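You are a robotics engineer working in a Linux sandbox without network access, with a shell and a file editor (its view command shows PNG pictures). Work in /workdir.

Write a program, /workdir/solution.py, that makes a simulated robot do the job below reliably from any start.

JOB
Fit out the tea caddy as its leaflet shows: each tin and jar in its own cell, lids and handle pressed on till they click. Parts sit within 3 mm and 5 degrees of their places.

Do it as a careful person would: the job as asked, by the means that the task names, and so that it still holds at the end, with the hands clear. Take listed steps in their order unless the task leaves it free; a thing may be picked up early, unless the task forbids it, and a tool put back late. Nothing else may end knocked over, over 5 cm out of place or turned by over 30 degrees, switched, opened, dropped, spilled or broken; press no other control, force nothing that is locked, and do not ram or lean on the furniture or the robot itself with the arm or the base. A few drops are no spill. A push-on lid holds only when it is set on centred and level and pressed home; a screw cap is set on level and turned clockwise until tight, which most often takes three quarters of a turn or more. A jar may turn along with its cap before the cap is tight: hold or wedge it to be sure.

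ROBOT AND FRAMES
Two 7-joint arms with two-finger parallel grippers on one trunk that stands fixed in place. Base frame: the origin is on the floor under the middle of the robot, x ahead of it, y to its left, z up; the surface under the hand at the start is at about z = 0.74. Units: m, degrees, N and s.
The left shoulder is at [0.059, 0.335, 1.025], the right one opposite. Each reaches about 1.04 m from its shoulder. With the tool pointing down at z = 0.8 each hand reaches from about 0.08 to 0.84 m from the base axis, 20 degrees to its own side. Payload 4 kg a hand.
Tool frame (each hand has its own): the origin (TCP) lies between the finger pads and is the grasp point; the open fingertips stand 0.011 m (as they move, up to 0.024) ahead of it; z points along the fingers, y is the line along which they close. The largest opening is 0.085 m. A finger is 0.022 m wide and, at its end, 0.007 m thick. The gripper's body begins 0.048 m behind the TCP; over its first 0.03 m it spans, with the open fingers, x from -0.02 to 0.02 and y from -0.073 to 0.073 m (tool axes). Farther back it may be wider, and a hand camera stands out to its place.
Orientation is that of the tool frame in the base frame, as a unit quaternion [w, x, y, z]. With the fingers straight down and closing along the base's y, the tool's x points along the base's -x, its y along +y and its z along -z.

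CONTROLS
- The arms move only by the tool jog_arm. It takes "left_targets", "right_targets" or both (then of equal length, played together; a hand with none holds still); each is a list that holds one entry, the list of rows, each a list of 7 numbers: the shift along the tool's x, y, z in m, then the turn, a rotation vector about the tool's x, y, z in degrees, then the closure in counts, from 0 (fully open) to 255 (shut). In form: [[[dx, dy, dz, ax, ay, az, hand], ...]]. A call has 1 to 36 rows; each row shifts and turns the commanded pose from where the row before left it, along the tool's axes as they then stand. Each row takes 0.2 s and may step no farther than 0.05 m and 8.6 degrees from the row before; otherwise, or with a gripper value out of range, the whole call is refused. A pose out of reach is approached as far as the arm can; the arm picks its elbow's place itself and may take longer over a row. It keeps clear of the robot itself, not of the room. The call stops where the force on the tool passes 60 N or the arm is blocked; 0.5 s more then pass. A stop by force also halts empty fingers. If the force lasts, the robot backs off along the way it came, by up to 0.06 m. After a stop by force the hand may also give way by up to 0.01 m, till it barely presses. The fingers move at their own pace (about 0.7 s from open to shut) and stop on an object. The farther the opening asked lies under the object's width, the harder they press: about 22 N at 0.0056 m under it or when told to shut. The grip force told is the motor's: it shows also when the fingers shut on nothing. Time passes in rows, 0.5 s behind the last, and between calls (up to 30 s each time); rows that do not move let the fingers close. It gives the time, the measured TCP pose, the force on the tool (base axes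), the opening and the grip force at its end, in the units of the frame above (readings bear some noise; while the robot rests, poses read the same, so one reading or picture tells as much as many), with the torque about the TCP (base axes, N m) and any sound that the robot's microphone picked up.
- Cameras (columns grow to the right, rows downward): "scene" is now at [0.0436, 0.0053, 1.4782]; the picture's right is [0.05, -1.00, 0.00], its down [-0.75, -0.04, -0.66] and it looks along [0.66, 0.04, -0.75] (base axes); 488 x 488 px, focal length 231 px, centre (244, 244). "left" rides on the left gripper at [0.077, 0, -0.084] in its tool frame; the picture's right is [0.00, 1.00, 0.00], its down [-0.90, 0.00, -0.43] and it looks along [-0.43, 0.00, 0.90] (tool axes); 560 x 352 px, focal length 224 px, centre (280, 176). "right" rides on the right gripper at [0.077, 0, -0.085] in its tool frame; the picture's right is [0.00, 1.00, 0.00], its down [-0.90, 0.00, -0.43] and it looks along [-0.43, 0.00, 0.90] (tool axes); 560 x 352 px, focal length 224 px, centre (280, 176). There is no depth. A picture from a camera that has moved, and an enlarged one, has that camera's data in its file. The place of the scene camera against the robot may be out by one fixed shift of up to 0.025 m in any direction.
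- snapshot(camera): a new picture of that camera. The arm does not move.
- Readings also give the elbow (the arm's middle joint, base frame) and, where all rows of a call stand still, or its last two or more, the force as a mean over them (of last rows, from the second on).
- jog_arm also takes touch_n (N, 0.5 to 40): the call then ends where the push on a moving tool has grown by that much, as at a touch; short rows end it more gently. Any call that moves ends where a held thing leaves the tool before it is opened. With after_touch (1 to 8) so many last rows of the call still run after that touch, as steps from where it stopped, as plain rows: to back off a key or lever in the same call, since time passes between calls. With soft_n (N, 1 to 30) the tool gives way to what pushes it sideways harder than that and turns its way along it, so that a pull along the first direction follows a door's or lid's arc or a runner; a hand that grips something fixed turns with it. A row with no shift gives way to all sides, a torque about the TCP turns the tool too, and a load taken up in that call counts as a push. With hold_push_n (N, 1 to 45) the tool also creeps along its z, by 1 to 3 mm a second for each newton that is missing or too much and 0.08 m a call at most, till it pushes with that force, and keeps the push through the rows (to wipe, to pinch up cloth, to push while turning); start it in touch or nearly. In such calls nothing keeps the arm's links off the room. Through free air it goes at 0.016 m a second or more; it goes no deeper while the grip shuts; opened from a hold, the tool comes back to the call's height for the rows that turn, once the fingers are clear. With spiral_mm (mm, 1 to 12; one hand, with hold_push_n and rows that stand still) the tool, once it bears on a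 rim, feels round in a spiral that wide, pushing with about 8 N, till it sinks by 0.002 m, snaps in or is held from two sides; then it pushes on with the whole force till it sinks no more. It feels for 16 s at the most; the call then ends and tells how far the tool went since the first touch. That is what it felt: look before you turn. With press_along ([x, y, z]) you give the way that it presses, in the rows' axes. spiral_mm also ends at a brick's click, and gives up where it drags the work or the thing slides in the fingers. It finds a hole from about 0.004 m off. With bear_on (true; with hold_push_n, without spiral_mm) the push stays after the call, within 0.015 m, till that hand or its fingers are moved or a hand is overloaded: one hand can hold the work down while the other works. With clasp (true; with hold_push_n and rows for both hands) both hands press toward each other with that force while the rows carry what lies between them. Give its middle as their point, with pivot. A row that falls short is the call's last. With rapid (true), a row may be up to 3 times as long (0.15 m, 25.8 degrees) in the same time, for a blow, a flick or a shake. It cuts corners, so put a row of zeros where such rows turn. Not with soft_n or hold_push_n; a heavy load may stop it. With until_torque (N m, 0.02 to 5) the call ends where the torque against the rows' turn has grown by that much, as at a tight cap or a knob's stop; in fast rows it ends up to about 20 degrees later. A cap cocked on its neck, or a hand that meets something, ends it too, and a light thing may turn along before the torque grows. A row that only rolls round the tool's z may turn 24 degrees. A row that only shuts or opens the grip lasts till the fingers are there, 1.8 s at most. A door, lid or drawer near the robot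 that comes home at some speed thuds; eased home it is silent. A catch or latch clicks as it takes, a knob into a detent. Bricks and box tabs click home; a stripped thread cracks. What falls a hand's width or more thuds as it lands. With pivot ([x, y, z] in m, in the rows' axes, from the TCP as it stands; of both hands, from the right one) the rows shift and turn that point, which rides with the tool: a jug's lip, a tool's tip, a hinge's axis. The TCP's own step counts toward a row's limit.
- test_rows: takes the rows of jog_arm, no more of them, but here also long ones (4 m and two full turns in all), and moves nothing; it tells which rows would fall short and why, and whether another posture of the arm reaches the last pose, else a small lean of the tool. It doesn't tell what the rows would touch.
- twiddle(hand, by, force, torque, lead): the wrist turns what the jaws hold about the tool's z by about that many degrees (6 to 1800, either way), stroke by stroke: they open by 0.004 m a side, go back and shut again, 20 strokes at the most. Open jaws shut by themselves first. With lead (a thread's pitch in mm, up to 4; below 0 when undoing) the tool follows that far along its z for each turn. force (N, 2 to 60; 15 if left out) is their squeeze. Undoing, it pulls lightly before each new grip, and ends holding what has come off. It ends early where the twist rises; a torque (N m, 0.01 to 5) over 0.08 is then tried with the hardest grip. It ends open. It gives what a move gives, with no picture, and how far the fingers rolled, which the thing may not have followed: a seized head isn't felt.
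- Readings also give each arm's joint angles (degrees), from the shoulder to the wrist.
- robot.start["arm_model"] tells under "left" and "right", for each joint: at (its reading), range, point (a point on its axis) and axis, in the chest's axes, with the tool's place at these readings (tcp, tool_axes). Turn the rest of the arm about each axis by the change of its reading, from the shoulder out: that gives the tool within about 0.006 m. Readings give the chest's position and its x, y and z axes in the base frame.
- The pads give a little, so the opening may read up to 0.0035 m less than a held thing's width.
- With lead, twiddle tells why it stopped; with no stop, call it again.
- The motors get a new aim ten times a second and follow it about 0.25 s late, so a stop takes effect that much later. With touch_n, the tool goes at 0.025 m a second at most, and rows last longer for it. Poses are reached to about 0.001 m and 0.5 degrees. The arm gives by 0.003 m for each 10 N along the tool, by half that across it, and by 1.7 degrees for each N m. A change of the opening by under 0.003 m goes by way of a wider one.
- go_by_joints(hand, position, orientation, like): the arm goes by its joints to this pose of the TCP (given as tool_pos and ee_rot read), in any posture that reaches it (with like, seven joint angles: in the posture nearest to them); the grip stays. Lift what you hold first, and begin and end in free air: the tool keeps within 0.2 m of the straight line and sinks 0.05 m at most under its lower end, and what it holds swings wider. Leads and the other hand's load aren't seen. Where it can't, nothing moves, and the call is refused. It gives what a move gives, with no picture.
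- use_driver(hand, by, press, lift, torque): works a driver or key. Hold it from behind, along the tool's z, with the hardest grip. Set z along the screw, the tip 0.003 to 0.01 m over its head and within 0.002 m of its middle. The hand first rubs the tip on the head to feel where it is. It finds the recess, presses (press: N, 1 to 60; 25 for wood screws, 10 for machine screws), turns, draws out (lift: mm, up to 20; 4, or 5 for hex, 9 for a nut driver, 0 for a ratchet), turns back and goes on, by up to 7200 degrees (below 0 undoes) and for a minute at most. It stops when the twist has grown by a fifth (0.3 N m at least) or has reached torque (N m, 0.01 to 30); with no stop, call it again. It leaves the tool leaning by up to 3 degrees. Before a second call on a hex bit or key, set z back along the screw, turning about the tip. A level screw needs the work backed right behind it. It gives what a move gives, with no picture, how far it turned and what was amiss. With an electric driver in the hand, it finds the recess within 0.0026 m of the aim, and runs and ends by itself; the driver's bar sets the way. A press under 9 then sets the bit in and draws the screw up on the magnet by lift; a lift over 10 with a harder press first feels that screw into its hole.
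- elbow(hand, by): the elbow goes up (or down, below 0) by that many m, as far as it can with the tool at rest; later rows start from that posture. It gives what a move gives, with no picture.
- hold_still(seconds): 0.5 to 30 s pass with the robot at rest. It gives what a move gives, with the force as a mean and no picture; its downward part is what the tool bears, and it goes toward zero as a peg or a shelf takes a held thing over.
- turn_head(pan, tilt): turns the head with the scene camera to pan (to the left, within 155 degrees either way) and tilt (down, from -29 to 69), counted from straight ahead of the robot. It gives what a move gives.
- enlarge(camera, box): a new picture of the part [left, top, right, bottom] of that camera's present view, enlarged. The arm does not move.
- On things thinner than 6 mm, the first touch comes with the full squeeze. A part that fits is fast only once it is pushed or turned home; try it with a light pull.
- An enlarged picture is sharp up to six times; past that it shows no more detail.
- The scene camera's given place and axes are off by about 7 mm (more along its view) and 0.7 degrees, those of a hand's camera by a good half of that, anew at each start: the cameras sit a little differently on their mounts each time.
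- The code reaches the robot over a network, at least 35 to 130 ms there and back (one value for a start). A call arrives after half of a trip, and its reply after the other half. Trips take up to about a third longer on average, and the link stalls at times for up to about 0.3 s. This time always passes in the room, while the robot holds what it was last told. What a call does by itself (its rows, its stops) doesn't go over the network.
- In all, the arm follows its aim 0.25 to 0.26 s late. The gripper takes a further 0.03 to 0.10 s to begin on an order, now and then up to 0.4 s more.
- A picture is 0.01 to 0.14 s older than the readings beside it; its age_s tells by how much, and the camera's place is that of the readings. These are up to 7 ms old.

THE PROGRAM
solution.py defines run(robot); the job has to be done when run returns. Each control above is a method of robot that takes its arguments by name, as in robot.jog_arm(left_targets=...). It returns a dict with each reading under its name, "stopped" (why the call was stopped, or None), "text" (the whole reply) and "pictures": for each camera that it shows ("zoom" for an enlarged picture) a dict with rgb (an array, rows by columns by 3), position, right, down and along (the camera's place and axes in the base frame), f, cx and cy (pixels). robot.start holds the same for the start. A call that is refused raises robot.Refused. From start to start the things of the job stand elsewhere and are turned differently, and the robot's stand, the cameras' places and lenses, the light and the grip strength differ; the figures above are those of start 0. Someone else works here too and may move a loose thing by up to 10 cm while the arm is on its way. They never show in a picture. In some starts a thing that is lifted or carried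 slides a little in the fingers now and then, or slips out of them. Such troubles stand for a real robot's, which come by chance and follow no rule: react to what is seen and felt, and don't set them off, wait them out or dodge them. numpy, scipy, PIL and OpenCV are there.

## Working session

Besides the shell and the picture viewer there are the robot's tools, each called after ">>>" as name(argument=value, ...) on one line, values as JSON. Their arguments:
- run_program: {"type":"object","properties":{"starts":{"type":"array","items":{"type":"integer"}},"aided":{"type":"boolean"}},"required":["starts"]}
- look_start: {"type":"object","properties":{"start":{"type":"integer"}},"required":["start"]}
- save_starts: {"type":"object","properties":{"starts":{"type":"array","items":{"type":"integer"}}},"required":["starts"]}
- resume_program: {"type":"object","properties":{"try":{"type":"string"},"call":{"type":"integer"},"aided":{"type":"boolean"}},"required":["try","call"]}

Start 0 reads:
time_s: 0.0
left_tool_pos: [0.5182, 0.1635, 0.9898]
left_ee_rot: [0.0, 0.0, 1.0, 0.0]
left_force: [0.2, 0.4, 0.2]
left_wrist_torque: [-0.01, -0.01, 0.02]
left_grip_width: 0.0854
left_finger_force: 0.0
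left_joint angles: [-5.6, 33.3, -43.4, 80.8, 23.0, 74.8, 141.0]
left_elbow: [0.2841, 0.3597, 1.38]
right_tool_pos: [0.495, -0.2246, 0.9929]
right_ee_rot: [0.001, 0.0, 1.0, 0.0]
right_force: [0.2, 0.1, 0.7]
right_wrist_torque: [0.02, -0.04, 0.01]
right_grip_width: 0.0852
right_finger_force: 0.0
right_joint angles: [-23.6, 34.1, -61.3, 88.4, 30.5, 75.7, 138.8]
right_elbow: [0.2697, -0.4289, 1.3755]
chest position: [-0.0, -0.0, 1.0248]
chest axes: [[1.0, 0.0004, 0.0], [-0.0004, 1.0, 0.0], [0.0, 0.0, 1.0]]
head pan, tilt: [3.1, 49.0]
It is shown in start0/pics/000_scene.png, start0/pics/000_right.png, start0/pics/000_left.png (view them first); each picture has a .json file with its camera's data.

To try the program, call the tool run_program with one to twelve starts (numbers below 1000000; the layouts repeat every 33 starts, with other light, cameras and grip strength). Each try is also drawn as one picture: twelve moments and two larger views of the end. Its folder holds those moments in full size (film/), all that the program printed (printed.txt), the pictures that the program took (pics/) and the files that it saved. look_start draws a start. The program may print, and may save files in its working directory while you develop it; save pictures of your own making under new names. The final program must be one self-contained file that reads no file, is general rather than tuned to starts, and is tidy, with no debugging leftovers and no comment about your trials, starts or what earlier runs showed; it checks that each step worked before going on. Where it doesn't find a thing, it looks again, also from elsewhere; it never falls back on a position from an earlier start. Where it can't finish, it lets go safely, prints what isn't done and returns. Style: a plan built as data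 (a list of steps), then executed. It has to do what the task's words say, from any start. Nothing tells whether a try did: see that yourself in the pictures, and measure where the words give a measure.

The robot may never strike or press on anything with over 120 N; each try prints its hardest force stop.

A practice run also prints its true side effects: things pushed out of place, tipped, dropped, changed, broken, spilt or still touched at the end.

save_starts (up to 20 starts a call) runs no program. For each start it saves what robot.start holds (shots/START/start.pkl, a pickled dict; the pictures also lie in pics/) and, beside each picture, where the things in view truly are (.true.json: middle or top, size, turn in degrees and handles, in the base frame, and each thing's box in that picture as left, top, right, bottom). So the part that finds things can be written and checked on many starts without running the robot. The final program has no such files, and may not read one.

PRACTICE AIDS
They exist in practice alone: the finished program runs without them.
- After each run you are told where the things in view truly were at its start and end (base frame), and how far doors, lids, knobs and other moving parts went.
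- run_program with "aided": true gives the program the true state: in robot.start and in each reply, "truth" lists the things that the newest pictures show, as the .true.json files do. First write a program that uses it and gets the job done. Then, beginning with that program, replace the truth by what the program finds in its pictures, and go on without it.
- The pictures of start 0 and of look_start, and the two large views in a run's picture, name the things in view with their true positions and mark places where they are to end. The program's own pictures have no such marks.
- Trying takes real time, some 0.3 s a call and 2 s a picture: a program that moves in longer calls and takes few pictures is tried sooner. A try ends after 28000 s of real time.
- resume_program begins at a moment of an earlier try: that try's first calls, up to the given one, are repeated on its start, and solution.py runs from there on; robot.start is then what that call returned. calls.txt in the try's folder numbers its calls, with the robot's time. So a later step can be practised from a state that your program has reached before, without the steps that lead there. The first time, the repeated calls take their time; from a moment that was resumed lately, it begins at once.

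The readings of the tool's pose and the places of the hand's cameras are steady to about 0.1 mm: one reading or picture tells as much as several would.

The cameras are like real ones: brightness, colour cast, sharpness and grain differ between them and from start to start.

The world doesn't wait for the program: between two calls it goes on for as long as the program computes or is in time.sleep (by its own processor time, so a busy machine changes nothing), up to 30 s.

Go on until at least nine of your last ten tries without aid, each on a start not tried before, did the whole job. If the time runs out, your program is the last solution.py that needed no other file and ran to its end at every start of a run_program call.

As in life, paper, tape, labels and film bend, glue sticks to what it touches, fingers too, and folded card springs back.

```bash
cd /workdir; ls -laR . | head -50; cat start0/pics/*.json; nproc; python3 -V; python3 -c "import cv2, scipy, numpy; print(cv2.__version__, scipy.__version__, numpy.__version__)"
```

```text
.:
total 16
drwxr-xr-x  4 agent agent 4096 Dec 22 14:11 .
drwxr-xr-x 22 root  root  4096 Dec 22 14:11 ..
drwxr-xr-x  2 agent agent 4096 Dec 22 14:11 pics
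drwxr-xr-x  3 agent agent 4096 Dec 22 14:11 start0

./pics:
total 8
drwxr-xr-x 2 agent agent 4096 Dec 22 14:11 .
drwxr-xr-x 4 agent agent 4096 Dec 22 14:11 ..

./start0:
total 12
drwxr-xr-x 3 agent agent 4096 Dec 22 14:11 .
drwxr-xr-x 4 agent agent 4096 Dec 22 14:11 ..
drwxr-xr-x 2 agent agent 4096 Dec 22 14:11 pics

./start0/pics:
total 872
drwxr-xr-x 2 agent agent   4096 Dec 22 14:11 .
drwxr-xr-x 3 agent agent   4096 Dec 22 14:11 ..
-rw-r--r-- 1 agent agent    194 Jan  1  1970 000_left.json
-rw-r--r-- 1 agent agent 290323 Jan  1  1970 000_left.png
-rw-r--r-- 1 agent agent    198 Jan  1  1970 000_right.json
-rw-r--r-- 1 agent agent 262297 Jan  1  1970 000_right.png
-rw-r--r-- 1 agent agent    197 Jan  1  1970 000_scene.json
-rw-r--r-- 1 agent agent 313708 Jan  1  1970 000_scene.png
{"position": [0.4417, 0.1629, 1.0734], "right": [-0.001, 1.0, -0.0011], "down": [0.903, 0.0014, 0.4297], "along": [0.4297, -0.0006, -0.903], "f": 224.1, "cx": 280.0, "cy": 176.0, "age_s": 0.022}{"position": [0.4167, -0.2243, 1.0764], "right": [-0.0001, 1.0, -0.0008], "down": [0.9023, 0.0004, 0.4312], "along": [0.4312, -0.0007, -0.9023], "f": 224.1, "cx": 280.0, "cy": 176.0, "age_s": 0.037}{"position": [0.0436, 0.0053, 1.4782], "right": [0.0538, -0.9986, 0.0], "down": [-0.7535, -0.0406, -0.6561], "along": [0.6552, 0.0353, -0.7546], "f": 231.0, "cx": 244.0, "cy": 244.0, "age_s": 0.04}2
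Python 3.13.15
4.12.0 1.16.1 2.3.5
```

View /workdir/start0/pics/000_scene.png

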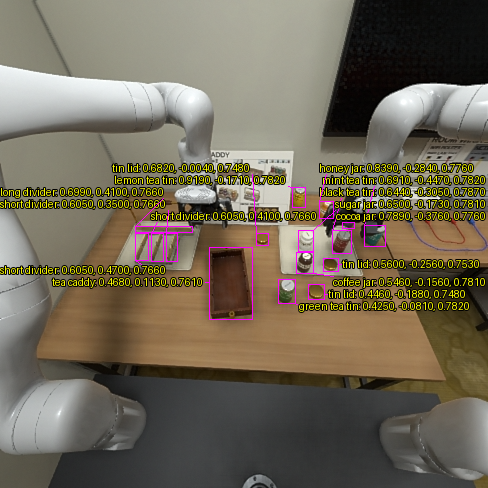

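View /workdir/start0/pics/000_right.png

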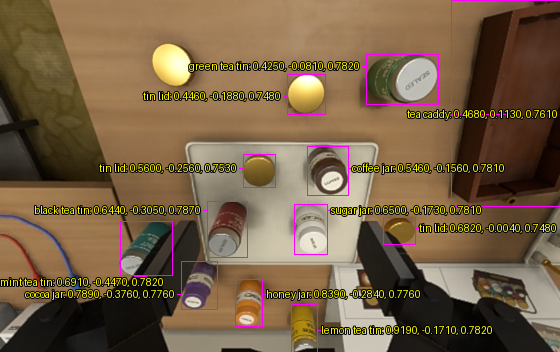

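View /workdir/start0/pics/000_left.png

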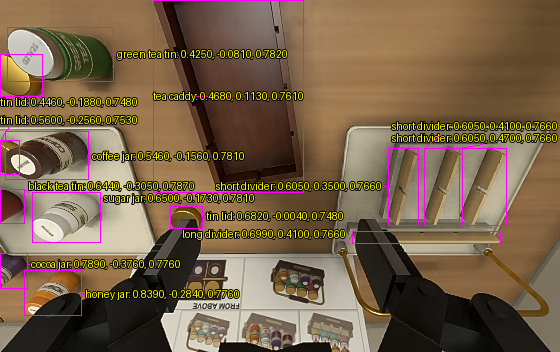

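>>> save_starts(starts=[0,1,2,3,4,5,6,7,8,9,10,11,12,13,14,15,16,17,18,19])

```text
shots/0: start.pkl, pics/000_scene.true.json, pics/000_right.true.json, pics/000_left.true.json
shots/1: start.pkl, pics/000_scene.true.json, pics/000_right.true.json, pics/000_left.true.json
shots/2: start.pkl, pics/000_scene.true.json, pics/000_right.true.json, pics/000_left.true.json
shots/3: start.pkl, pics/000_scene.true.json, pics/000_right.true.json, pics/000_left.true.json
shots/4: start.pkl, pics/000_scene.true.json, pics/000_right.true.json, pics/000_left.true.json
shots/5: start.pkl, pics/000_scene.true.json, pics/000_right.true.json, pics/000_left.true.json
shots/6: start.pkl, pics/000_scene.true.json, pics/000_right.true.json, pics/000_left.true.json
shots/7: start.pkl, pics/000_scene.true.json, pics/000_right.true.json, pics/000_left.true.json
shots/8: start.pkl, pics/000_scene.true.json, pics/000_right.true.json, pics/000_left.true.json
shots/9: start.pkl, pics/000_scene.true.json, pics/000_right.true.json, pics/000_left.true.json
shots/10: start.pkl, pics/000_scene.true.json, pics/000_right.true.json, pics/000_left.true.json
shots/11: start.pkl, pics/000_scene.true.json, pics/000_right.true.json, pics/000_left.true.json
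shots/12: start.pkl, pics/000_scene.true.json, pics/000_right.true.json, pics/000_left.true.json
shots/13: start.pkl, pics/000_scene.true.json, pics/000_right.true.json, pics/000_left.true.json
shots/14: start.pkl, pics/000_scene.true.json, pics/000_right.true.json, pics/000_left.true.json
shots/15: start.pkl, pics/000_scene.true.json, pics/000_right.true.json, pics/000_left.true.json
shots/16: start.pkl, pics/000_scene.true.json, pics/000_right.true.json, pics/000_left.true.json
shots/17: start.pkl, pics/000_scene.true.json, pics/000_right.true.json, pics/000_left.true.json
shots/18: start.pkl, pics/000_scene.true.json, pics/000_right.true.json, pics/000_left.true.json
shots/19: start.pkl, pics/000_scene.true.json, pics/000_right.true.json, pics/000_left.true.json
```

>>> look_start(start=1)

```text
time_s: 0.0
left_tool_pos: [0.4406, 0.1316, 1.0708]
left_ee_rot: [0.0, 0.0, 1.0, 0.0]
left_force: [-0.9, -0.6, 0.0]
left_wrist_torque: [0.01, -0.01, 0.01]
left_grip_width: 0.0853
left_finger_force: 0.2
left_joint angles: [1.8, 20.2, -37.1, 81.5, 12.2, 82.3, 141.1]
left_elbow: [0.2014, 0.3331, 1.4221]
right_tool_pos: [0.4924, -0.2304, 1.0028]
right_ee_rot: [0.001, 0.0, 1.0, 0.0]
right_force: [-1.0, 1.0, -0.3]
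right_wrist_torque: [0.01, 0.01, 0.03]
right_grip_width: 0.0851
right_finger_force: 0.1
right_joint angles: [-24.6, 32.7, -61.2, 87.9, 29.2, 76.6, 140.4]
right_elbow: [0.2589, -0.4312, 1.3847]
chest position: [-0.0001, 0.0001, 1.0248]
chest axes: [[1.0, 0.0004, 0.0], [-0.0004, 1.0, 0.0], [0.0, 0.0, 1.0]]
head pan, tilt: [0.8, 53.3]
pictures: runs/002_start1/pics/000_scene.png, runs/002_start1/pics/000_right.png, runs/002_start1/pics/000_left.png
```

>>> save_starts(starts=[20,21,22,23,24,25,26,27,28,29,30,31,32])

```text
shots/20: start.pkl, pics/000_scene.true.json, pics/000_right.true.json, pics/000_left.true.json
shots/21: start.pkl, pics/000_scene.true.json, pics/000_right.true.json, pics/000_left.true.json
shots/22: start.pkl, pics/000_scene.true.json, pics/000_right.true.json, pics/000_left.true.json
shots/23: start.pkl, pics/000_scene.true.json, pics/000_right.true.json, pics/000_left.true.json
shots/24: start.pkl, pics/000_scene.true.json, pics/000_right.true.json, pics/000_left.true.json
shots/25: start.pkl, pics/000_scene.true.json, pics/000_right.true.json, pics/000_left.true.json
shots/26: start.pkl, pics/000_scene.true.json, pics/000_right.true.json, pics/000_left.true.json
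shots/27: start.pkl, pics/000_scene.true.json, pics/000_right.true.json, pics/000_left.true.json
shots/28: start.pkl, pics/000_scene.true.json, pics/000_right.true.json, pics/000_left.true.json
shots/29: start.pkl, pics/000_scene.true.json, pics/000_right.true.json, pics/000_left.true.json
shots/30: start.pkl, pics/000_scene.true.json, pics/000_right.true.json, pics/000_left.true.json
shots/31: start.pkl, pics/000_scene.true.json, pics/000_right.true.json, pics/000_left.true.json
shots/32: start.pkl, pics/000_scene.true.json, pics/000_right.true.json, pics/000_left.true.json
```

```bash
cd /workdir; ls -R shots/0 runs; python3 -c "
import pickle,json
d=pickle.load(open('shots/0/start.pkl','rb'))
for k,v in d.items():
    if k=='pictures':
        for c,p in v.items(): print(c,{a:(b.shape if a=='rgb' else b) for a,b in p.items()})
    else: print(k,repr(v))
"; cat shots/0/pics/000_scene.true.json
```

```text
runs:
002_start1

runs/002_start1:
pics

runs/002_start1/pics:
000_left.json
000_left.png
000_right.json
000_right.png
000_scene.json
000_scene.png

shots/0:
pics
start.pkl

shots/0/pics:
000_left.json
000_left.png
000_left.true.json
000_right.json
000_right.png
000_right.true.json
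000_scene.json
000_scene.png
000_scene.true.json
stopped None
text 'time_s: 0.0\nleft_tool_pos: [0.5182, 0.1635, 0.9898]\nleft_ee_rot: [0.0, 0.0, 1.0, 0.0]\nleft_force: [0.2, 0.4, 0.2]\nleft_wrist_torque: [-0.01, -0.01, 0.02]\nleft_grip_width: 0.0854\nleft_finger_force: 0.0\nleft_joint angles: [-5.6, 33.3, -43.4, 80.8, 23.0, 74.8, 141.0]\nleft_elbow: [0.2841, 0.3597, 1.38]\nright_tool_pos: [0.495, -0.2246, 0.9929]\nright_ee_rot: [0.001, 0.0, 1.0, 0.0]\nright_force: [0.2, 0.1, 0.7]\nright_wrist_torque: [0.02, -0.04, 0.01]\nright_grip_width: 0.0852\nright_finger_force: 0.0\nright_joint angles: [-23.6, 34.1, -61.3, 88.4, 30.5, 75.7, 138.8]\nright_elbow: [0.2697, -0.4289, 1.3755]\nchest position: [-0.0, -0.0, 1.0248]\nchest axes: [[1.0, 0.0004, 0.0], [-0.0004, 1.0, 0.0], [0.0, 0.0, 1.0]]\nhead pan, tilt: [3.1, 49.0]'
time_s 0.0
left_tool_pos [0.5182, 0.1635, 0.9898]
left_ee_rot [0.0, 0.0, 1.0, 0.0]
left_force [0.2, 0.4, 0.2]
left_wrist_torque [-0.01, -0.01, 0.02]
left_grip_width 0.0854
left_finger_force 0.0
left_joint angles [-5.6, 33.3, -43.4, 80.8, 23.0, 74.8, 141.0]
left_elbow [0.2841, 0.3597, 1.38]
right_tool_pos [0.495, -0.2246, 0.9929]
right_ee_rot [0.001, 0.0, 1.0, 0.0]
right_force [0.2, 0.1, 0.7]
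right_wrist_torque [0.02, -0.04, 0.01]
right_grip_width 0.0852
right_finger_force 0.0
right_joint angles [-23.6, 34.1, -61.3, 88.4, 30.5, 75.7, 138.8]
right_elbow [0.2697, -0.4289, 1.3755]
chest position [-0.0, -0.0, 1.0248]
chest axes [[1.0, 0.0004, 0.0], [-0.0004, 1.0, 0.0], [0.0, 0.0, 1.0]]
head pan, tilt [3.1, 49.0]
scene {'position': array([0.0436, 0.0053, 1.4782]), 'right': array([ 0.0538, -0.9986,  0.    ]), 'down': array([-0.7535, -0.0406, -0.6561]), 'along': array([ 0.6552,  0.0353, -0.7546]), 'f': 231.0, 'cx': 244.0, 'cy': 244.0, 'age_s': 0.04, 'rgb': (488, 488, 3)}
right {'position': array([ 0.4167, -0.2243,  1.0764]), 'right': array([-1.e-04,  1.e+00, -8.e-04]), 'down': array([9.023e-01, 4.000e-04, 4.312e-01]), 'along': array([ 4.312e-01, -7.000e-04, -9.023e-01]), 'f': 224.1, 'cx': 280.0, 'cy': 176.0, 'age_s': 0.037, 'rgb': (352, 560, 3)}
left {'position': array([0.4417, 0.1629, 1.0734]), 'right': array([-0.001 ,  1.    , -0.0011]), 'down': array([0.903 , 0.0014, 0.4297]), 'along': array([ 4.297e-01, -6.000e-04, -9.030e-01]), 'f': 224.1, 'cx': 280.0, 'cy': 176.0, 'age_s': 0.022, 'rgb': (352, 560, 3)}
arm_model {'left': {'at': [-5.63, 33.34, -43.36, 80.84, 23.02, 74.85, 141.0], 'range': [[-175.0, 175.0], [-126.0, 126.0], [-175.0, 175.0], [2.0, 145.0], [-175.0, 175.0], [-117.0, 117.0], [-175.0, 175.0]], 'point': [[0.06, 0.33, -0.1284], [0.0595, 0.3353, 0.0], [0.1739, 0.353, 0.1758], [0.2858, 0.3594, 0.3539], [0.439, 0.2279, 0.3019], [0.5184, 0.1635, 0.2742], [0.5183, 0.1634, 0.1067]], 'axis': [[0.0, 0.0, -1.0], [-0.0982, 0.9952, 0.0], [0.5469, 0.054, 0.8355], [0.4995, 0.7799, -0.3773], [0.7504, -0.6071, -0.2614], [0.629, 0.7774, 0.0001], [0.0, 0.0001, -1.0]], 'slides': [False, False, False, False, False, False, False], 'tcp': [0.5183, 0.1634, -0.0353], 'tool_axes':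 [[-1.0, -0.0004, 0.0], [-0.0004, 1.0, 0.0001], [0.0, 0.0001, -1.0]]}, 'right': {'at': [-23.56, 34.09, -61.28, 88.36, 30.51, 75.72, 138.8], 'range': [[-175.0, 175.0], [-126.0, 126.0], [-175.0, 175.0], [2.0, 145.0], [-175.0, 175.0], [-117.0, 117.0], [-175.0, 175.0]], 'point': [[0.06, -0.33, -0.1284], [0.0579, -0.3349, 0.0], [0.1634, -0.3879, 0.1742], [0.2684, -0.4304, 0.3516], [0.4175, -0.2927, 0.3036], [0.4947, -0.225, 0.2776], [0.4949, -0.2248, 0.1101]], 'axis': [[0.0, 0.0, 1.0], [0.3998, 0.9166, 0.0], [-0.5137, 0.224, -0.8282], [-0.4736, 0.7308, 0.4915], [-0.7298, -0.6381, 0.2455], [-0.6583, 0.7527, -0.0007], [-0.0014, -0.0003, 1.0]], 'slides': [False, False, False, False, False, False, False], 'tcp': [0.4951, -0.2248, -0.0319], 'tool_axes': [[-1.0, 0.0005, -0.0014], [0.0005, 1.0, 0.0003], [0.0014, 0.0003, -1.0]]}}
{"time_s": 0.0, "things": [{"name": "tea caddy", "centre": [0.468, 0.113, 0.761], "size": [0.278, 0.131, 0.042], "yaw": -170.0, "tilt": 0, "foot_top_z": [0.74, 0.782], "box": [209, 247, 252, 319]}, {"name": "short divider", "centre": [0.605, 0.47, 0.766], "size": [0.12, 0.005, 0.04], "yaw": 0.0, "tilt": 0, "foot_top_z": [0.746, 0.786], "box": [135, 233, 148, 260]}, {"name": "short divider", "centre": [0.605, 0.41, 0.766], "size": [0.12, 0.005, 0.04], "yaw": 0.0, "tilt": 0, "foot_top_z": [0.746, 0.786], "box": [151, 233, 163, 261]}, {"name": "short divider", "centre": [0.605, 0.35, 0.766], "size": [0.12, 0.005, 0.04], "yaw": 0.0, "tilt": 0, "foot_top_z": [0.746, 0.786], "box": [166, 233, 177, 261]}, {"name": "long divider", "centre": [0.699, 0.41, 0.766], "size": [0.238, 0.005, 0.04], "yaw": -90.0, "tilt": 0, "foot_top_z": [0.746, 0.786], "box": [135, 226, 192, 232]}, {"name": "black tea tin", "centre": [0.644, -0.305, 0.787], "size": [0.049, 0.049, 0.084], "yaw":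 -26.0, "tilt": 0, "foot_top_z": [0.745, 0.829], "box": [332, 230, 351, 253]}, {"name": "green tea tin", "centre": [0.425, -0.081, 0.782], "size": [0.049, 0.049, 0.084], "yaw": -51.0, "tilt": 0, "foot_top_z": [0.74, 0.824], "box": [278, 279, 295, 303]}, {"name": "mint tea tin", "centre": [0.691, -0.447, 0.782], "size": [0.049, 0.049, 0.084], "yaw": 108.0, "tilt": 0, "foot_top_z": [0.74, 0.824], "box": [364, 225, 385, 246]}, {"name": "lemon tea tin", "centre": [0.919, -0.171, 0.782], "size": [0.049, 0.049, 0.084], "yaw": 112.0, "tilt": 0, "foot_top_z": [0.74, 0.824], "box": [292, 187, 305, 207]}, {"name": "coffee jar", "centre": [0.546, -0.156, 0.781], "size": [0.049, 0.049, 0.072], "yaw": 118.0, "tilt": 0, "foot_top_z": [0.745, 0.817], "box": [296, 252, 313, 273]}, {"name": "cocoa jar", "centre": [0.789, -0.376, 0.776], "size": [0.049, 0.049, 0.072], "yaw": 76.0, "tilt": 0, "foot_top_z": [0.74, 0.812], "box": [342, 222, 354, 228]}, {"name": "sugar jar", "centre": [0.65, -0.173, 0.781], "size": [0.049, 0.049, 0.072], "yaw": 21.0, "tilt": 0, "foot_top_z": [0.745, 0.817], "box": [298, 230, 313, 251]}, {"name": "honey jar", "centre": [0.839, -0.284, 0.776], "size": [0.049, 0.049, 0.072], "yaw": -118.0, "tilt": 0, "foot_top_z": [0.74, 0.812], "box": [319, 201, 333, 218]}, {"name": "tin lid", "centre": [0.446, -0.188, 0.748], "size": [0.051, 0.051, 0.016], "yaw": -102.0, "tilt": 0, "foot_top_z": [0.74, 0.756], "box": [308, 284, 324, 299]}, {"name": "tin lid", "centre": [0.682, -0.004, 0.748], "size": [0.051, 0.051, 0.016], "yaw": 134.0, "tilt": 0, "foot_top_z": [0.74, 0.756], "box": [256, 233, 268, 245]}, {"name": "tin lid", "centre": [0.56, -0.256, 0.753], "size": [0.051, 0.051, 0.016], "yaw": 90.0, "tilt": 0, "foot_top_z": [0.745, 0.761], "box": [323, 258, 338, 271]}]}
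```

View /workdir/runs/002_start1/pics/000_scene.png

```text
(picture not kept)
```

```bash
cd /workdir; cat > tab.py <<'E'
import json,glob,pickle
for s in range(33):
    th={}
    for c in ['scene','left','right']:
        d=json.load(open(f'shots/{s}/pics/000_{c}.true.json'))
        for t in d['things']:
            th[(t['name'],tuple(t['centre']))]=t
    p=pickle.load(open(f'shots/{s}/start.pkl','rb'))
    print('==',s,p['left_tool_pos'],p['right_tool_pos'],p['chest position'],p['head pan, tilt'],p['pictures']['scene']['f'],p['pictures']['left']['f'])
    print('   '+'; '.join(f"{k[0].replace(' tea tin','').replace(' jar','').replace(' divider','')} {k[1][0]:.3f},{k[1][1]:.3f},{t['foot_top_z'][0]:.3f}"+(f" y{t['yaw']:.0f}" if ('div' in k[0] or 'caddy' in k[0] or 'handle' in k[0]) else '')+(f" {t['size']}" if ('caddy' in k[0] or 'handle' in k[0]) else '')+(f" TILT{t['tilt']}" if t['tilt'] else '') for k,t in sorted(th.items())))
E
python3 tab.py
cat > solution.py <<'E'
import numpy as np
from PIL import Image
def run(robot):
    # spread arms
    r=robot.jog_arm(left_targets=[[[0.02,0.04,-0.01,0,0,0,0]]*8],right_targets=[[[0.02,-0.04,-0.01,0,0,0,0]]*8])
    print(r['text'], list(r['pictures']))
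    r=robot.snapshot(camera='scene')
    print(r['text'])
    r=robot.enlarge(camera='scene',box=[195,135,300,240])
    print(r['text'],{k:(v.shape if k=='rgb' else v) for k,v in r['pictures']['zoom'].items()})
    r=robot.enlarge(camera='scene',box=[200,145,255,200])
    r=robot.enlarge(camera='scene',box=[245,145,300,200])
    r=robot.enlarge(camera='scene',box=[200,180,255,235])
    r=robot.enlarge(camera='scene',box=[245,180,300,235])
    r=robot.enlarge(camera='scene',box=[185,235,275,325])
    r=robot.enlarge(camera='scene',box=[110,190,210,290])
    r=robot.enlarge(camera='scene',box=[260,180,400,320])
E
```

```text
== 0 [0.5182, 0.1635, 0.9898] [0.495, -0.2246, 0.9929] [-0.0, -0.0, 1.0248] [3.1, 49.0] 231.0 224.1
   black 0.644,-0.305,0.745; cocoa 0.789,-0.376,0.740; coffee 0.546,-0.156,0.745; green 0.425,-0.081,0.740; honey 0.839,-0.284,0.740; lemon 0.919,-0.171,0.740; long 0.699,0.410,0.746 y-90; mint 0.691,-0.447,0.740; short 0.605,0.350,0.746 y0; short 0.605,0.410,0.746 y0; short 0.605,0.470,0.746 y0; sugar 0.650,-0.173,0.745; tea caddy 0.468,0.113,0.740 y-170 [0.278, 0.131, 0.042]; tin lid 0.446,-0.188,0.740; tin lid 0.560,-0.256,0.745; tin lid 0.682,-0.004,0.740
== 1 [0.4406, 0.1316, 1.0708] [0.4924, -0.2304, 1.0028] [-0.0001, 0.0001, 1.0248] [0.8, 53.3] 233.9 224.1
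   black 0.719,-0.162,0.745; cocoa 0.722,0.001,0.740; coffee 0.831,-0.231,0.740; green 0.869,-0.434,0.740; honey 0.580,-0.256,0.745; lemon 0.720,-0.234,0.745; long 0.699,0.360,0.746 y-90; mint 0.719,-0.086,0.740; short 0.605,0.300,0.746 y0; short 0.605,0.360,0.746 y0; short 0.605,0.420,0.746 y0; sugar 0.442,-0.181,0.740; tea caddy 0.511,0.063,0.740 y161 [0.278, 0.131, 0.042]; tin lid 0.364,-0.188,0.740; tin lid 0.570,-0.163,0.745; tin lid 0.679,-0.473,0.740
== 2 [0.5101, 0.1875, 1.0056] [0.4777, -0.2595, 1.0132] [0.0001, 0.0, 1.0248] [3.6, 53.6] 226.9 224.1
   black 0.720,-0.291,0.745; cocoa 0.624,-0.255,0.745; coffee 0.640,-0.328,0.745; green 0.901,-0.310,0.740; honey 0.883,-0.221,0.740; lemon 0.697,0.082,0.740; long 0.699,0.410,0.746 y-90; mint 0.361,-0.119,0.740; short 0.605,0.350,0.746 y0; short 0.605,0.410,0.746 y0; short 0.605,0.470,0.746 y0; sugar 0.716,-0.119,0.745; tea caddy 0.455,0.067,0.740 y6 [0.278, 0.131, 0.042]; tin lid 0.449,-0.107,0.740; tin lid 0.467,-0.232,0.740; tin lid 0.816,-0.377,0.740
== 3 [0.5076, 0.1936, 1.044] [0.494, -0.2269, 1.0665] [0.0, 0.0001, 1.0248] [2.7, 57.6] 243.4 224.1
   black 0.844,-0.188,0.740; cocoa 0.890,-0.279,0.740; coffee 0.650,-0.266,0.745; green 0.677,0.080,0.740; honey 0.809,-0.306,0.740; lemon 0.720,-0.184,0.745; long 0.699,0.410,0.746 y-90; mint 0.720,-0.328,0.745; short 0.605,0.350,0.746 y0; short 0.605,0.410,0.746 y0; short 0.605,0.470,0.746 y0; sugar 0.369,-0.214,0.740; tea caddy 0.471,0.142,0.740 y175 [0.278, 0.131, 0.042]; tin lid 0.412,-0.088,0.740; tin lid 0.565,-0.010,0.740; tin lid 0.663,-0.442,0.740
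== 4 [0.5002, 0.2127, 1.0614] [0.5006, -0.2118, 1.0418] [-0.0001, -0.0001, 1.0246] [3.0, 54.9] 247.6 224.1
   black 0.386,-0.203,0.740; cocoa 0.642,-0.447,0.740; coffee 0.834,-0.218,0.740; green 0.720,-0.112,0.745; honey 0.636,-0.329,0.745; lemon 0.724,-0.446,0.740; long 0.699,0.410,0.746 y-90; mint 0.847,-0.372,0.740; short 0.605,0.350,0.746 y0; short 0.605,0.410,0.746 y0; short 0.605,0.470,0.746 y0; sugar 0.640,-0.177,0.745; tea caddy 0.529,0.122,0.740 y18 [0.278, 0.131, 0.042]; tin lid 0.419,-0.302,0.740; tin lid 0.446,-0.115,0.740; tin lid 0.561,-0.125,0.745
== 5 [0.4257, 0.1732, 1.0634] [0.4318, -0.1586, 1.0702] [-0.0, -0.0, 1.0248] [0.8, 56.1] 226.7 224.1
   black 0.659,-0.430,0.740; cocoa 0.414,-0.079,0.740; coffee 0.714,-0.003,0.740; green 0.715,0.153,0.740; honey 0.716,0.075,0.740; lemon 0.850,-0.321,0.740; long 0.699,0.410,0.746 y-90; mint 0.493,-0.400,0.740; short 0.605,0.350,0.746 y0; short 0.605,0.410,0.746 y0; short 0.605,0.470,0.746 y0; sugar 0.703,-0.166,0.745; tea caddy 0.580,0.095,0.740 y-90 [0.278, 0.131, 0.042]; tin lid 0.459,0.210,0.740; tin lid 0.566,-0.106,0.745; tin lid 0.716,-0.256,0.745
== 6 [0.4142, 0.1996, 1.0897] [0.5064, -0.1977, 1.0113] [-0.0, 0.0001, 1.0249] [2.6, 53.8] 193.1 224.1
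   black 0.692,-0.444,0.740; cocoa 0.599,-0.119,0.745; coffee 0.580,-0.320,0.745; green 0.720,-0.112,0.745; honey 0.703,0.076,0.740; lemon 0.456,0.044,0.740; long 0.699,0.410,0.746 y-90; mint 0.418,-0.222,0.740; short 0.605,0.350,0.746 y0; short 0.605,0.410,0.746 y0; short 0.605,0.470,0.746 y0; sugar 0.718,-0.020,0.740; tea caddy 0.580,0.095,0.740 y-90 [0.278, 0.131, 0.042]; tin lid 0.355,-0.348,0.740; tin lid 0.607,-0.433,0.740; tin lid 0.861,-0.194,0.740
== 7 [0.4297, 0.1641, 1.0727] [0.5491, -0.3032, 0.9875] [-0.0002, 0.0001, 1.0248] [0.7, 47.5] 206.4 224.1
   black 0.837,-0.167,0.740; cocoa 0.450,0.151,0.740; coffee 0.813,-0.373,0.740; green 0.702,-0.001,0.740; honey 0.464,-0.116,0.740; lemon 0.845,-0.276,0.740; long 0.699,0.410,0.746 y-90; mint 0.369,-0.192,0.740; short 0.605,0.350,0.746 y0; short 0.605,0.410,0.746 y0; short 0.605,0.470,0.746 y0; sugar 0.640,-0.112,0.745; tea caddy 0.580,0.095,0.740 y-90 [0.278, 0.131, 0.042]; tin lid 0.565,-0.220,0.745; tin lid 0.669,-0.440,0.740; tin lid 0.706,-0.221,0.745
== 8 [0.423, 0.1809, 1.0801] [0.4847, -0.2458, 0.9937] [0.0, 0.0, 1.0248] [7.5, 52.2] 202.8 224.1
   black 0.836,-0.310,0.740; cocoa 0.497,-0.333,0.740; coffee 0.710,-0.128,0.745; green 0.387,0.016,0.740; honey 0.711,0.046,0.740; lemon 0.728,-0.396,0.740; long 0.705,0.464,0.746 y-90; mint 0.794,-0.178,0.740; short 0.611,0.404,0.746 y0; short 0.611,0.464,0.746 y0; short 0.611,0.524,0.746 y0; sugar 0.717,0.138,0.740; tea caddy 0.580,0.145,0.740 y-90 [0.278, 0.131, 0.042]; tin lid 0.351,-0.059,0.740; tin lid 0.608,-0.197,0.745; tin lid 0.694,-0.258,0.745
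== 9 [0.4347, 0.1495, 1.0484] [0.4871, -0.241, 1.0177] [0.0001, -0.0001, 1.0249] [1.2, 55.7] 228.7 224.1
   black 0.770,-0.256,0.745; cocoa 0.745,0.115,0.740; coffee 0.498,-0.359,0.740; green 0.875,-0.290,0.740; honey 0.690,-0.256,0.745; lemon 0.614,-0.110,0.745; long 0.749,0.410,0.746 y-90; mint 0.604,-0.227,0.745; short 0.655,0.350,0.746 y0; short 0.655,0.410,0.746 y0; short 0.655,0.470,0.746 y0; sugar 0.726,-0.175,0.745; tea caddy 0.530,0.114,0.740 y21 [0.278, 0.131, 0.042]; tin lid 0.437,-0.154,0.740; tin lid 0.721,-0.101,0.745; tin lid 0.873,-0.175,0.740
== 10 [0.5124, 0.1807, 0.9964] [0.5053, -0.1998, 1.0134] [-0.0002, 0.0001, 1.0249] [1.7, 54.0] 221.5 224.1
   black 0.645,-0.243,0.745; cocoa 0.444,-0.113,0.740; coffee 0.360,-0.182,0.740; green 0.699,0.200,0.740; honey 0.739,-0.442,0.740; lemon 0.826,-0.294,0.740; long 0.699,0.410,0.746 y-90; mint 0.650,-0.149,0.745; short 0.605,0.350,0.746 y0; short 0.605,0.410,0.746 y0; short 0.605,0.470,0.746 y0; sugar 0.710,0.068,0.740; tea caddy 0.580,0.095,0.740 y-90 [0.278, 0.131, 0.042]; tin lid 0.447,0.088,0.740; tin lid 0.460,-0.413,0.740; tin lid 0.869,-0.182,0.740
== 11 [0.4998, 0.2135, 0.9943] [0.5021, -0.3025, 1.0356] [-0.0002, -0.0, 1.0248] [-3.2, 56.5] 224.8 224.1
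   black 0.626,-0.078,0.740; cocoa 0.401,-0.492,0.740; coffee 0.909,-0.269,0.740; green 0.666,0.042,0.740; honey 0.713,-0.085,0.740; lemon 0.760,-0.479,0.740; long 0.699,0.360,0.746 y-90; mint 0.359,-0.263,0.740; short 0.605,0.300,0.746 y0; short 0.605,0.360,0.746 y0; short 0.605,0.420,0.746 y0; sugar 0.735,-0.209,0.745; tea caddy 0.455,0.060,0.740 y-5 [0.278, 0.131, 0.042]; tin lid 0.447,-0.298,0.740; tin lid 0.449,-0.119,0.740; tin lid 0.829,-0.228,0.740
== 12 [0.5046, 0.2016, 1.0138] [0.5121, -0.2617, 1.0215] [-0.0, 0.0001, 1.0248] [2.1, 52.0] 243.1 224.1
   black 0.883,-0.268,0.740; cocoa 0.427,-0.123,0.740; coffee 0.378,-0.262,0.740; green 0.723,-0.022,0.740; honey 0.640,-0.256,0.745; lemon 0.627,-0.108,0.745; long 0.699,0.410,0.746 y-90; mint 0.718,-0.268,0.745; short 0.605,0.350,0.746 y0; short 0.605,0.410,0.746 y0; short 0.605,0.470,0.746 y0; sugar 0.712,0.112,0.740; tea caddy 0.447,0.111,0.740 y34 [0.278, 0.131, 0.042]; tin lid 0.648,0.027,0.740; tin lid 0.669,0.207,0.740; tin lid 0.839,-0.166,0.740
== 13 [0.5015, 0.2096, 1.0277] [0.5, -0.2134, 1.0589] [-0.0, 0.0, 1.0249] [1.5, 51.5] 187.8 224.1
   black 0.562,-0.430,0.740; cocoa 0.835,-0.184,0.740; coffee 0.593,-0.332,0.745; green 0.720,-0.112,0.745; honey 0.875,-0.366,0.740; lemon 0.705,-0.033,0.740; long 0.699,0.410,0.746 y-90; mint 0.644,-0.210,0.745; short 0.605,0.350,0.746 y0; short 0.605,0.410,0.746 y0; short 0.605,0.470,0.746 y0; sugar 0.447,-0.262,0.740; tea caddy 0.580,0.095,0.740 y-90 [0.278, 0.131, 0.042]; tin lid 0.457,0.108,0.740; tin lid 0.556,-0.117,0.745; tin lid 0.560,-0.256,0.745
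== 14 [0.4437, 0.1203, 1.0601] [0.4871, -0.2413, 1.0285] [-0.0, -0.0, 1.0248] [0.1, 48.3] 187.6 224.1
   black 0.705,-0.408,0.740; cocoa 0.473,-0.175,0.740; coffee 0.386,-0.161,0.740; green 0.595,-0.447,0.740; honey 0.710,-0.280,0.745; lemon 0.834,-0.276,0.740; long 0.699,0.410,0.746 y-90; mint 0.821,-0.375,0.740; short 0.605,0.350,0.746 y0; short 0.605,0.410,0.746 y0; short 0.605,0.470,0.746 y0; sugar 0.402,-0.077,0.740; tea caddy 0.534,0.079,0.740 y167 [0.278, 0.131, 0.042]; tin lid 0.439,-0.338,0.740; tin lid 0.560,-0.112,0.745; tin lid 0.706,-0.186,0.745
== 15 [0.4797, 0.2558, 1.0316] [0.4922, -0.2309, 1.0338] [-0.0001, 0.0, 1.0249] [1.9, 53.7] 224.9 224.1
   black 0.648,-0.327,0.745; cocoa 0.667,-0.106,0.745; coffee 0.359,-0.239,0.740; green 0.431,-0.102,0.740; honey 0.640,-0.256,0.745; lemon 0.720,-0.184,0.745; long 0.699,0.410,0.746 y-90; mint 0.522,-0.420,0.740; short 0.605,0.350,0.746 y0; short 0.605,0.410,0.746 y0; short 0.605,0.470,0.746 y0; sugar 0.473,0.034,0.740; tea caddy 0.647,0.101,0.740 y-92 [0.278, 0.131, 0.042]; tin lid 0.566,-0.150,0.745; tin lid 0.725,-0.299,0.745; tin lid 0.826,-0.168,0.740
== 16 [0.4279, 0.168, 1.0941] [0.4841, -0.2471, 1.0678] [0.0, -0.0001, 1.025] [2.1, 61.1] 208.2 224.1
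   black 0.409,-0.171,0.740; cocoa 0.640,-0.126,0.745; coffee 0.587,-0.316,0.745; green 0.740,-0.408,0.740; honey 0.531,-0.430,0.740; lemon 0.877,-0.283,0.740; long 0.699,0.410,0.746 y-90; mint 0.386,-0.364,0.740; short 0.605,0.350,0.746 y0; short 0.605,0.410,0.746 y0; short 0.605,0.470,0.746 y0; sugar 0.683,-0.021,0.740; tea caddy 0.567,0.132,0.740 y-179 [0.278, 0.131, 0.042]; tin lid 0.582,0.010,0.740; tin lid 0.673,-0.254,0.745; tin lid 0.820,-0.177,0.740
== 17 [0.467, 0.2785, 1.0493] [0.4436, -0.1215, 1.0692] [-0.0002, -0.0001, 1.0247] [3.7, 48.6] 250.2 224.1
   black 0.720,-0.256,0.745; cocoa 0.551,-0.155,0.745; coffee 0.463,-0.354,0.740; green 0.569,-0.250,0.745; honey 0.441,-0.098,0.740; lemon 0.707,0.176,0.740; long 0.699,0.410,0.746 y-90; mint 0.842,-0.179,0.740; short 0.605,0.350,0.746 y0; short 0.605,0.410,0.746 y0; short 0.605,0.470,0.746 y0; sugar 0.674,-0.160,0.745; tea caddy 0.580,0.095,0.740 y-90 [0.278, 0.131, 0.042]; tin lid 0.452,-0.270,0.740; tin lid 0.599,-0.414,0.740; tin lid 0.681,-0.436,0.740
== 18 [0.437, 0.1437, 1.0663] [0.4746, -0.2653, 1.0901] [0.0, 0.0, 1.0248] [-3.1, 57.4] 231.5 224.1
   black 0.846,-0.336,0.740; cocoa 0.881,-0.221,0.740; coffee 0.574,-0.378,0.745; green 0.702,-0.045,0.740; honey 0.623,-0.314,0.745; lemon 0.827,-0.427,0.740; long 0.699,0.360,0.746 y-90; mint 0.639,-0.216,0.745; short 0.605,0.300,0.746 y0; short 0.605,0.360,0.746 y0; short 0.605,0.420,0.746 y0; sugar 0.355,-0.433,0.740; tea caddy 0.557,0.044,0.740 y-87 [0.278, 0.131, 0.042]; tin lid 0.459,-0.152,0.740; tin lid 0.536,-0.496,0.740; tin lid 0.559,-0.173,0.745
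== 19 [0.5154, 0.1726, 0.9934] [0.469, -0.275, 1.0224] [0.0, 0.0002, 1.025] [-1.0, 56.7] 202.3 224.1
   black 0.437,-0.218,0.740; cocoa 0.640,-0.234,0.745; coffee 0.810,-0.465,0.740; green 0.583,-0.151,0.745; honey 0.537,-0.478,0.740; lemon 0.925,-0.296,0.740; long 0.699,0.360,0.746 y-90; mint 0.823,-0.237,0.740; short 0.605,0.300,0.746 y0; short 0.605,0.360,0.746 y0; short 0.605,0.420,0.746 y0; sugar 0.683,-0.053,0.740; tea caddy 0.569,0.094,0.740 y-10 [0.278, 0.131, 0.042]; tin lid 0.362,-0.322,0.740; tin lid 0.437,-0.352,0.740; tin lid 0.656,-0.483,0.740
== 20 [0.4972, 0.219, 1.0516] [0.5003, -0.2125, 1.0389] [0.0001, 0.0001, 1.0248] [1.4, 50.9] 184.8 224.1
   black 0.789,-0.417,0.740; cocoa 0.690,-0.040,0.740; coffee 0.666,-0.329,0.745; green 0.411,-0.050,0.740; honey 0.665,-0.204,0.745; lemon 0.723,-0.127,0.745; long 0.699,0.410,0.746 y-90; mint 0.798,-0.250,0.740; short 0.605,0.350,0.746 y0; short 0.605,0.410,0.746 y0; short 0.605,0.470,0.746 y0; sugar 0.640,-0.112,0.745; tea caddy 0.565,0.107,0.740 y-162 [0.278, 0.131, 0.042]; tin lid 0.444,-0.363,0.740; tin lid 0.557,-0.125,0.745; tin lid 0.560,-0.256,0.745
== 21 [0.526, 0.1369, 1.0277] [0.4572, -0.2944, 1.0707] [-0.0, -0.0001, 1.0249] [4.5, 45.1] 196.9 224.1
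   black 0.597,-0.329,0.745; cocoa 0.370,-0.324,0.740; coffee 0.629,-0.424,0.740; green 0.720,-0.112,0.745; honey 0.827,-0.416,0.740; lemon 0.555,-0.141,0.745; long 0.699,0.410,0.746 y-90; mint 0.863,-0.190,0.740; short 0.605,0.350,0.746 y0; short 0.605,0.410,0.746 y0; short 0.605,0.470,0.746 y0; sugar 0.826,-0.287,0.740; tea caddy 0.514,0.121,0.740 y-11 [0.278, 0.131, 0.042]; tin lid 0.459,-0.109,0.740; tin lid 0.638,-0.102,0.745; tin lid 0.641,-0.206,0.745
== 22 [0.4473, 0.1066, 1.0831] [0.5562, -0.3153, 0.9877] [-0.0001, 0.0001, 1.0249] [-0.7, 53.2] 251.4 224.1
   black 0.839,-0.305,0.740; cocoa 0.343,-0.283,0.740; coffee 0.622,-0.480,0.740; green 0.683,-0.277,0.745; honey 0.776,-0.475,0.740; lemon 0.838,-0.387,0.740; long 0.699,0.360,0.746 y-90; mint 0.599,-0.307,0.745; short 0.605,0.300,0.746 y0; short 0.605,0.360,0.746 y0; short 0.605,0.420,0.746 y0; sugar 0.702,-0.190,0.745; tea caddy 0.659,0.051,0.740 y-85 [0.278, 0.131, 0.042]; tin lid 0.445,-0.310,0.740; tin lid 0.495,-0.025,0.740; tin lid 0.560,-0.162,0.745
== 23 [0.4183, 0.191, 1.082] [0.424, -0.1784, 1.0697] [-0.0, -0.0001, 1.0248] [-0.4, 48.8] 186.2 224.1
   black 0.602,-0.428,0.740; cocoa 0.500,-0.389,0.740; coffee 0.704,-0.191,0.745; green 0.452,0.005,0.740; honey 0.380,-0.228,0.740; lemon 0.836,-0.331,0.740; long 0.699,0.410,0.746 y-90; mint 0.716,-0.286,0.745; short 0.605,0.350,0.746 y0; short 0.605,0.410,0.746 y0; short 0.605,0.470,0.746 y0; sugar 0.415,-0.110,0.740; tea caddy 0.609,0.094,0.740 y-100 [0.278, 0.131, 0.042]; tin lid 0.560,-0.256,0.745; tin lid 0.590,-0.102,0.745; tin lid 0.620,-0.191,0.745
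== 24 [0.5193, 0.1602, 1.0257] [0.5052, -0.2001, 1.0419] [-0.0001, -0.0, 1.0245] [2.8, 52.1] 233.1 224.1
   black 0.828,-0.328,0.740; cocoa 0.706,-0.146,0.745; coffee 0.699,-0.405,0.740; green 0.806,-0.172,0.740; honey 0.711,-0.315,0.745; lemon 0.406,-0.066,0.740; long 0.699,0.410,0.746 y-90; mint 0.458,-0.230,0.740; short 0.605,0.350,0.746 y0; short 0.605,0.410,0.746 y0; short 0.605,0.470,0.746 y0; sugar 0.715,-0.014,0.740; tea caddy 0.580,0.095,0.740 y-90 [0.278, 0.131, 0.042]; tin lid 0.450,0.092,0.740; tin lid 0.606,-0.253,0.745; tin lid 0.709,0.089,0.740
== 25 [0.4231, 0.1802, 1.0884] [0.4798, -0.2551, 1.0173] [0.0001, 0.0, 1.0246] [1.7, 48.2] 248.4 224.1
   black 0.373,-0.240,0.740; cocoa 0.589,-0.281,0.745; coffee 0.864,-0.189,0.740; green 0.652,-0.101,0.745; honey 0.650,-0.446,0.740; lemon 0.453,-0.114,0.740; long 0.699,0.410,0.746 y-90; mint 0.549,-0.133,0.745; short 0.605,0.350,0.746 y0; short 0.605,0.410,0.746 y0; short 0.605,0.470,0.746 y0; sugar 0.671,0.068,0.740; tea caddy 0.467,0.163,0.740 y-7 [0.278, 0.131, 0.042]; tin lid 0.524,-0.433,0.740; tin lid 0.554,0.023,0.740; tin lid 0.630,-0.187,0.745
== 26 [0.5082, 0.3673, 1.0428] [0.4558, -0.0577, 1.018] [-0.0001, -0.0001, 1.0247] [5.4, 50.8] 210.6 224.1
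   black 0.730,-0.229,0.745; cocoa 0.839,-0.201,0.740; coffee 0.871,-0.089,0.740; green 0.706,0.078,0.740; honey 0.566,-0.078,0.745; lemon 0.452,-0.070,0.740; long 0.699,0.510,0.746 y-90; mint 0.520,-0.337,0.740; short 0.605,0.450,0.746 y0; short 0.605,0.510,0.746 y0; short 0.605,0.570,0.746 y0; sugar 0.450,0.070,0.740; tea caddy 0.522,0.223,0.740 y-3 [0.278, 0.131, 0.042]; tin lid 0.434,-0.195,0.740; tin lid 0.682,-0.330,0.740; tin lid 0.718,-0.069,0.745
== 27 [0.5054, 0.371, 1.0516] [0.5356, -0.0913, 0.9988] [-0.0, 0.0003, 1.0248] [6.5, 55.6] 214.8 224.1
   black 0.821,-0.157,0.740; cocoa 0.825,-0.317,0.740; coffee 0.671,0.044,0.740; green 0.720,-0.062,0.745; honey 0.461,0.082,0.740; lemon 0.655,-0.128,0.745; long 0.699,0.460,0.746 y-90; mint 0.654,-0.377,0.740; short 0.605,0.400,0.746 y0; short 0.605,0.460,0.746 y0; short 0.605,0.520,0.746 y0; sugar 0.632,-0.257,0.745; tea caddy 0.507,0.211,0.740 y176 [0.278, 0.131, 0.042]; tin lid 0.456,-0.354,0.740; tin lid 0.463,-0.036,0.740; tin lid 0.734,-0.146,0.745
== 28 [0.5139, 0.176, 1.0226] [0.5017, -0.2082, 1.0167] [-0.0001, 0.0, 1.0246] [3.0, 54.0] 188.4 224.1
   black 0.932,-0.198,0.740; cocoa 0.648,-0.257,0.745; coffee 0.813,-0.402,0.740; green 0.848,-0.231,0.740; honey 0.721,-0.119,0.745; lemon 0.720,-0.184,0.745; long 0.699,0.410,0.746 y-90; mint 0.654,-0.448,0.740; short 0.605,0.350,0.746 y0; short 0.605,0.410,0.746 y0; short 0.605,0.470,0.746 y0; sugar 0.397,-0.228,0.740; tea caddy 0.570,0.054,0.740 y-19 [0.278, 0.131, 0.042]; tin lid 0.397,-0.137,0.740; tin lid 0.560,-0.256,0.745; tin lid 0.636,-0.110,0.745
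== 29 [0.4242, 0.1783, 1.0934] [0.4844, -0.2469, 1.0687] [0.0, -0.0001, 1.0249] [2.4, 49.2] 253.5 224.1
   black 0.825,-0.296,0.740; cocoa 0.448,0.126,0.740; coffee 0.600,-0.446,0.740; green 0.633,-0.172,0.745; honey 0.602,-0.322,0.745; lemon 0.711,-0.204,0.745; long 0.699,0.410,0.746 y-90; mint 0.713,-0.111,0.745; short 0.605,0.350,0.746 y0; short 0.605,0.410,0.746 y0; short 0.605,0.470,0.746 y0; sugar 0.858,-0.201,0.740; tea caddy 0.580,0.095,0.740 y-90 [0.278, 0.131, 0.042]; tin lid 0.555,-0.106,0.745; tin lid 0.706,0.073,0.740; tin lid 0.716,-0.010,0.740
== 30 [0.42, 0.1869, 1.0752] [0.4243, -0.1774, 1.0627] [0.0, 0.0001, 1.0249] [3.5, 54.6] 201.1 224.1
   black 0.605,-0.203,0.745; cocoa 0.789,-0.171,0.740; coffee 0.680,-0.288,0.745; green 0.406,-0.147,0.740; honey 0.634,-0.394,0.740; lemon 0.790,-0.271,0.740; long 0.699,0.460,0.746 y-90; mint 0.465,-0.349,0.740; short 0.605,0.400,0.746 y0; short 0.605,0.460,0.746 y0; short 0.605,0.520,0.746 y0; sugar 0.673,-0.095,0.745; tea caddy 0.591,0.203,0.740 y171 [0.278, 0.131, 0.042]; tin lid 0.426,-0.004,0.740; tin lid 0.612,0.037,0.740; tin lid 0.727,-0.371,0.740
== 31 [0.487, 0.2405, 0.9885] [0.5377, -0.2377, 0.9914] [0.0003, -0.0, 1.0247] [4.7, 47.5] 210.1 224.1
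   black 0.455,-0.278,0.740; cocoa 0.828,-0.160,0.740; coffee 0.621,-0.004,0.740; green 0.640,-0.112,0.745; honey 0.702,-0.008,0.740; lemon 0.716,-0.211,0.745; long 0.699,0.410,0.746 y-90; mint 0.720,-0.328,0.745; short 0.605,0.350,0.746 y0; short 0.605,0.410,0.746 y0; short 0.605,0.470,0.746 y0; sugar 0.923,-0.265,0.740; tea caddy 0.525,0.135,0.740 y175 [0.278, 0.131, 0.042]; tin lid 0.497,0.001,0.740; tin lid 0.643,-0.243,0.745; tin lid 0.842,-0.248,0.740
== 32 [0.4929, 0.2289, 1.0246] [0.5198, -0.1589, 1.01] [-0.0, 0.0001, 1.0249] [3.3, 53.5] 236.7 224.1
   black 0.452,0.015,0.740; cocoa 0.560,0.022,0.740; coffee 0.727,-0.235,0.745; green 0.563,-0.101,0.745; honey 0.653,-0.141,0.745; lemon 0.556,-0.243,0.745; long 0.699,0.460,0.746 y-90; mint 0.788,-0.383,0.740; short 0.605,0.400,0.746 y0; short 0.605,0.460,0.746 y0; short 0.605,0.520,0.746 y0; sugar 0.711,0.014,0.740; tea caddy 0.558,0.161,0.740 y-167 [0.278, 0.131, 0.042]; tin lid 0.368,-0.035,0.740; tin lid 0.528,-0.379,0.740; tin lid 0.834,-0.148,0.740
```

>>> run_program(starts=[0])

```text
start 0: the program ran to its end; ended at 3 s after 10 calls; force stops 0; side effects: none; picture: runs/004_start0/film.png
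truly, at the start (base frame, m): tea caddy middle [0.468, 0.113, 0.761], turned -170.0 degrees; short divider middle [0.605, 0.47, 0.766], turned 0.0 degrees; short divider middle [0.605, 0.41, 0.766], turned 0.0 degrees; short divider middle [0.605, 0.35, 0.766], turned 0.0 degrees; long divider middle [0.699, 0.41, 0.766], turned -90.0 degrees; black tea tin middle [0.644, -0.305, 0.787], turned -26.0 degrees; green tea tin middle [0.425, -0.081, 0.782], turned -51.0 degrees; mint tea tin middle [0.691, -0.447, 0.782], turned 108.0 degrees; lemon tea tin middle [0.919, -0.171, 0.782], turned 112.0 degrees; coffee jar middle [0.546, -0.156, 0.781], turned 118.0 degrees; cocoa jar middle [0.789, -0.376, 0.776], turned 76.0 degrees; sugar jar middle [0.65, -0.173, 0.781], turned 21.0 degrees; honey jar middle [0.839, -0.284, 0.776], turned -118.0 degrees; tin lid middle [0.446, -0.188, 0.748], turned -102.0 degrees; tin lid middle [0.682, -0.004, 0.748], turned 134.0 degrees; tin lid middle [0.56, -0.256, 0.753], turned 90.0 degrees
truly, at the end (base frame, m): tea caddy middle [0.468, 0.113, 0.761], turned -170.0 degrees; short divider middle [0.605, 0.47, 0.766], turned 0.0 degrees; short divider middle [0.605, 0.41, 0.766], turned 0.0 degrees; short divider middle [0.605, 0.35, 0.766], turned 0.0 degrees; long divider middle [0.699, 0.41, 0.766], turned -90.0 degrees; black tea tin middle [0.644, -0.305, 0.787], turned -26.0 degrees; green tea tin middle [0.425, -0.081, 0.782], turned -51.0 degrees; mint tea tin middle [0.691, -0.447, 0.782], turned 108.0 degrees; lemon tea tin middle [0.919, -0.171, 0.782], turned 112.0 degrees; coffee jar middle [0.546, -0.156, 0.781], turned 118.0 degrees; cocoa jar middle [0.789, -0.376, 0.776], turned 76.0 degrees; sugar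 jar middle [0.65, -0.173, 0.781], turned 21.0 degrees; honey jar middle [0.839, -0.284, 0.776], turned -118.0 degrees; tin lid middle [0.446, -0.188, 0.748], turned -102.0 degrees; tin lid middle [0.682, -0.004, 0.748], turned 134.0 degrees; tin lid middle [0.56, -0.256, 0.753], turned 90.0 degrees
time_s: 2.4
left_tool_pos: [0.357, 0.4816, 1.0696]
left_ee_rot: [0.003, 0.001, 1.0, -0.002]
left_force: [0.2, 0.6, 0.0]
left_wrist_torque: [0.03, 0.02, 0.02]
left_grip_width: 0.0854
left_finger_force: 0.1
left_joint angles: [-91.3, 27.1, -93.3, 97.1, 26.9, 85.0, 175.2]
left_elbow: [0.0439, 0.515, 1.4029]
right_tool_pos: [0.3347, -0.5444, 1.0707]
right_ee_rot: [0.003, 0.0, 1.0, 0.003]
right_force: [0.2, -0.4, -0.3]
right_wrist_torque: [0.0, 0.02, -0.02]
right_grip_width: 0.0852
right_finger_force: 0.2
right_joint angles: [-93.0, 44.3, -107.1, 94.7, 42.3, 98.0, 167.4]
right_elbow: [0.0284, -0.6193, 1.3311]
left joints allow a turn about the tool's z of: [40.0, -360.0]
right joints allow a turn about the tool's z of: [360.0, -20.0]
chest position: [-0.0, -0.0001, 1.0248]
chest axes: [[1.0, 0.0, 0.0], [0.0, 1.0, 0.0001], [0.0, -0.0001, 1.0]]
head pan, tilt: [3.1, 49.0] []
taken
4.65 times; it has an f, cx and cy of its own {'position': array([0.0435, 0.0053, 1.4782]), 'right': array([ 0.0534, -0.9986,  0.    ]), 'down': array([-0.7535, -0.0403, -0.6562]), 'along': array([ 0.6552,  0.035 , -0.7546]), 'f': 1073.5, 'cx': 227.7, 'cy': 506.6, 'age_s': 0.021, 'rgb': (488, 488, 3)}
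```

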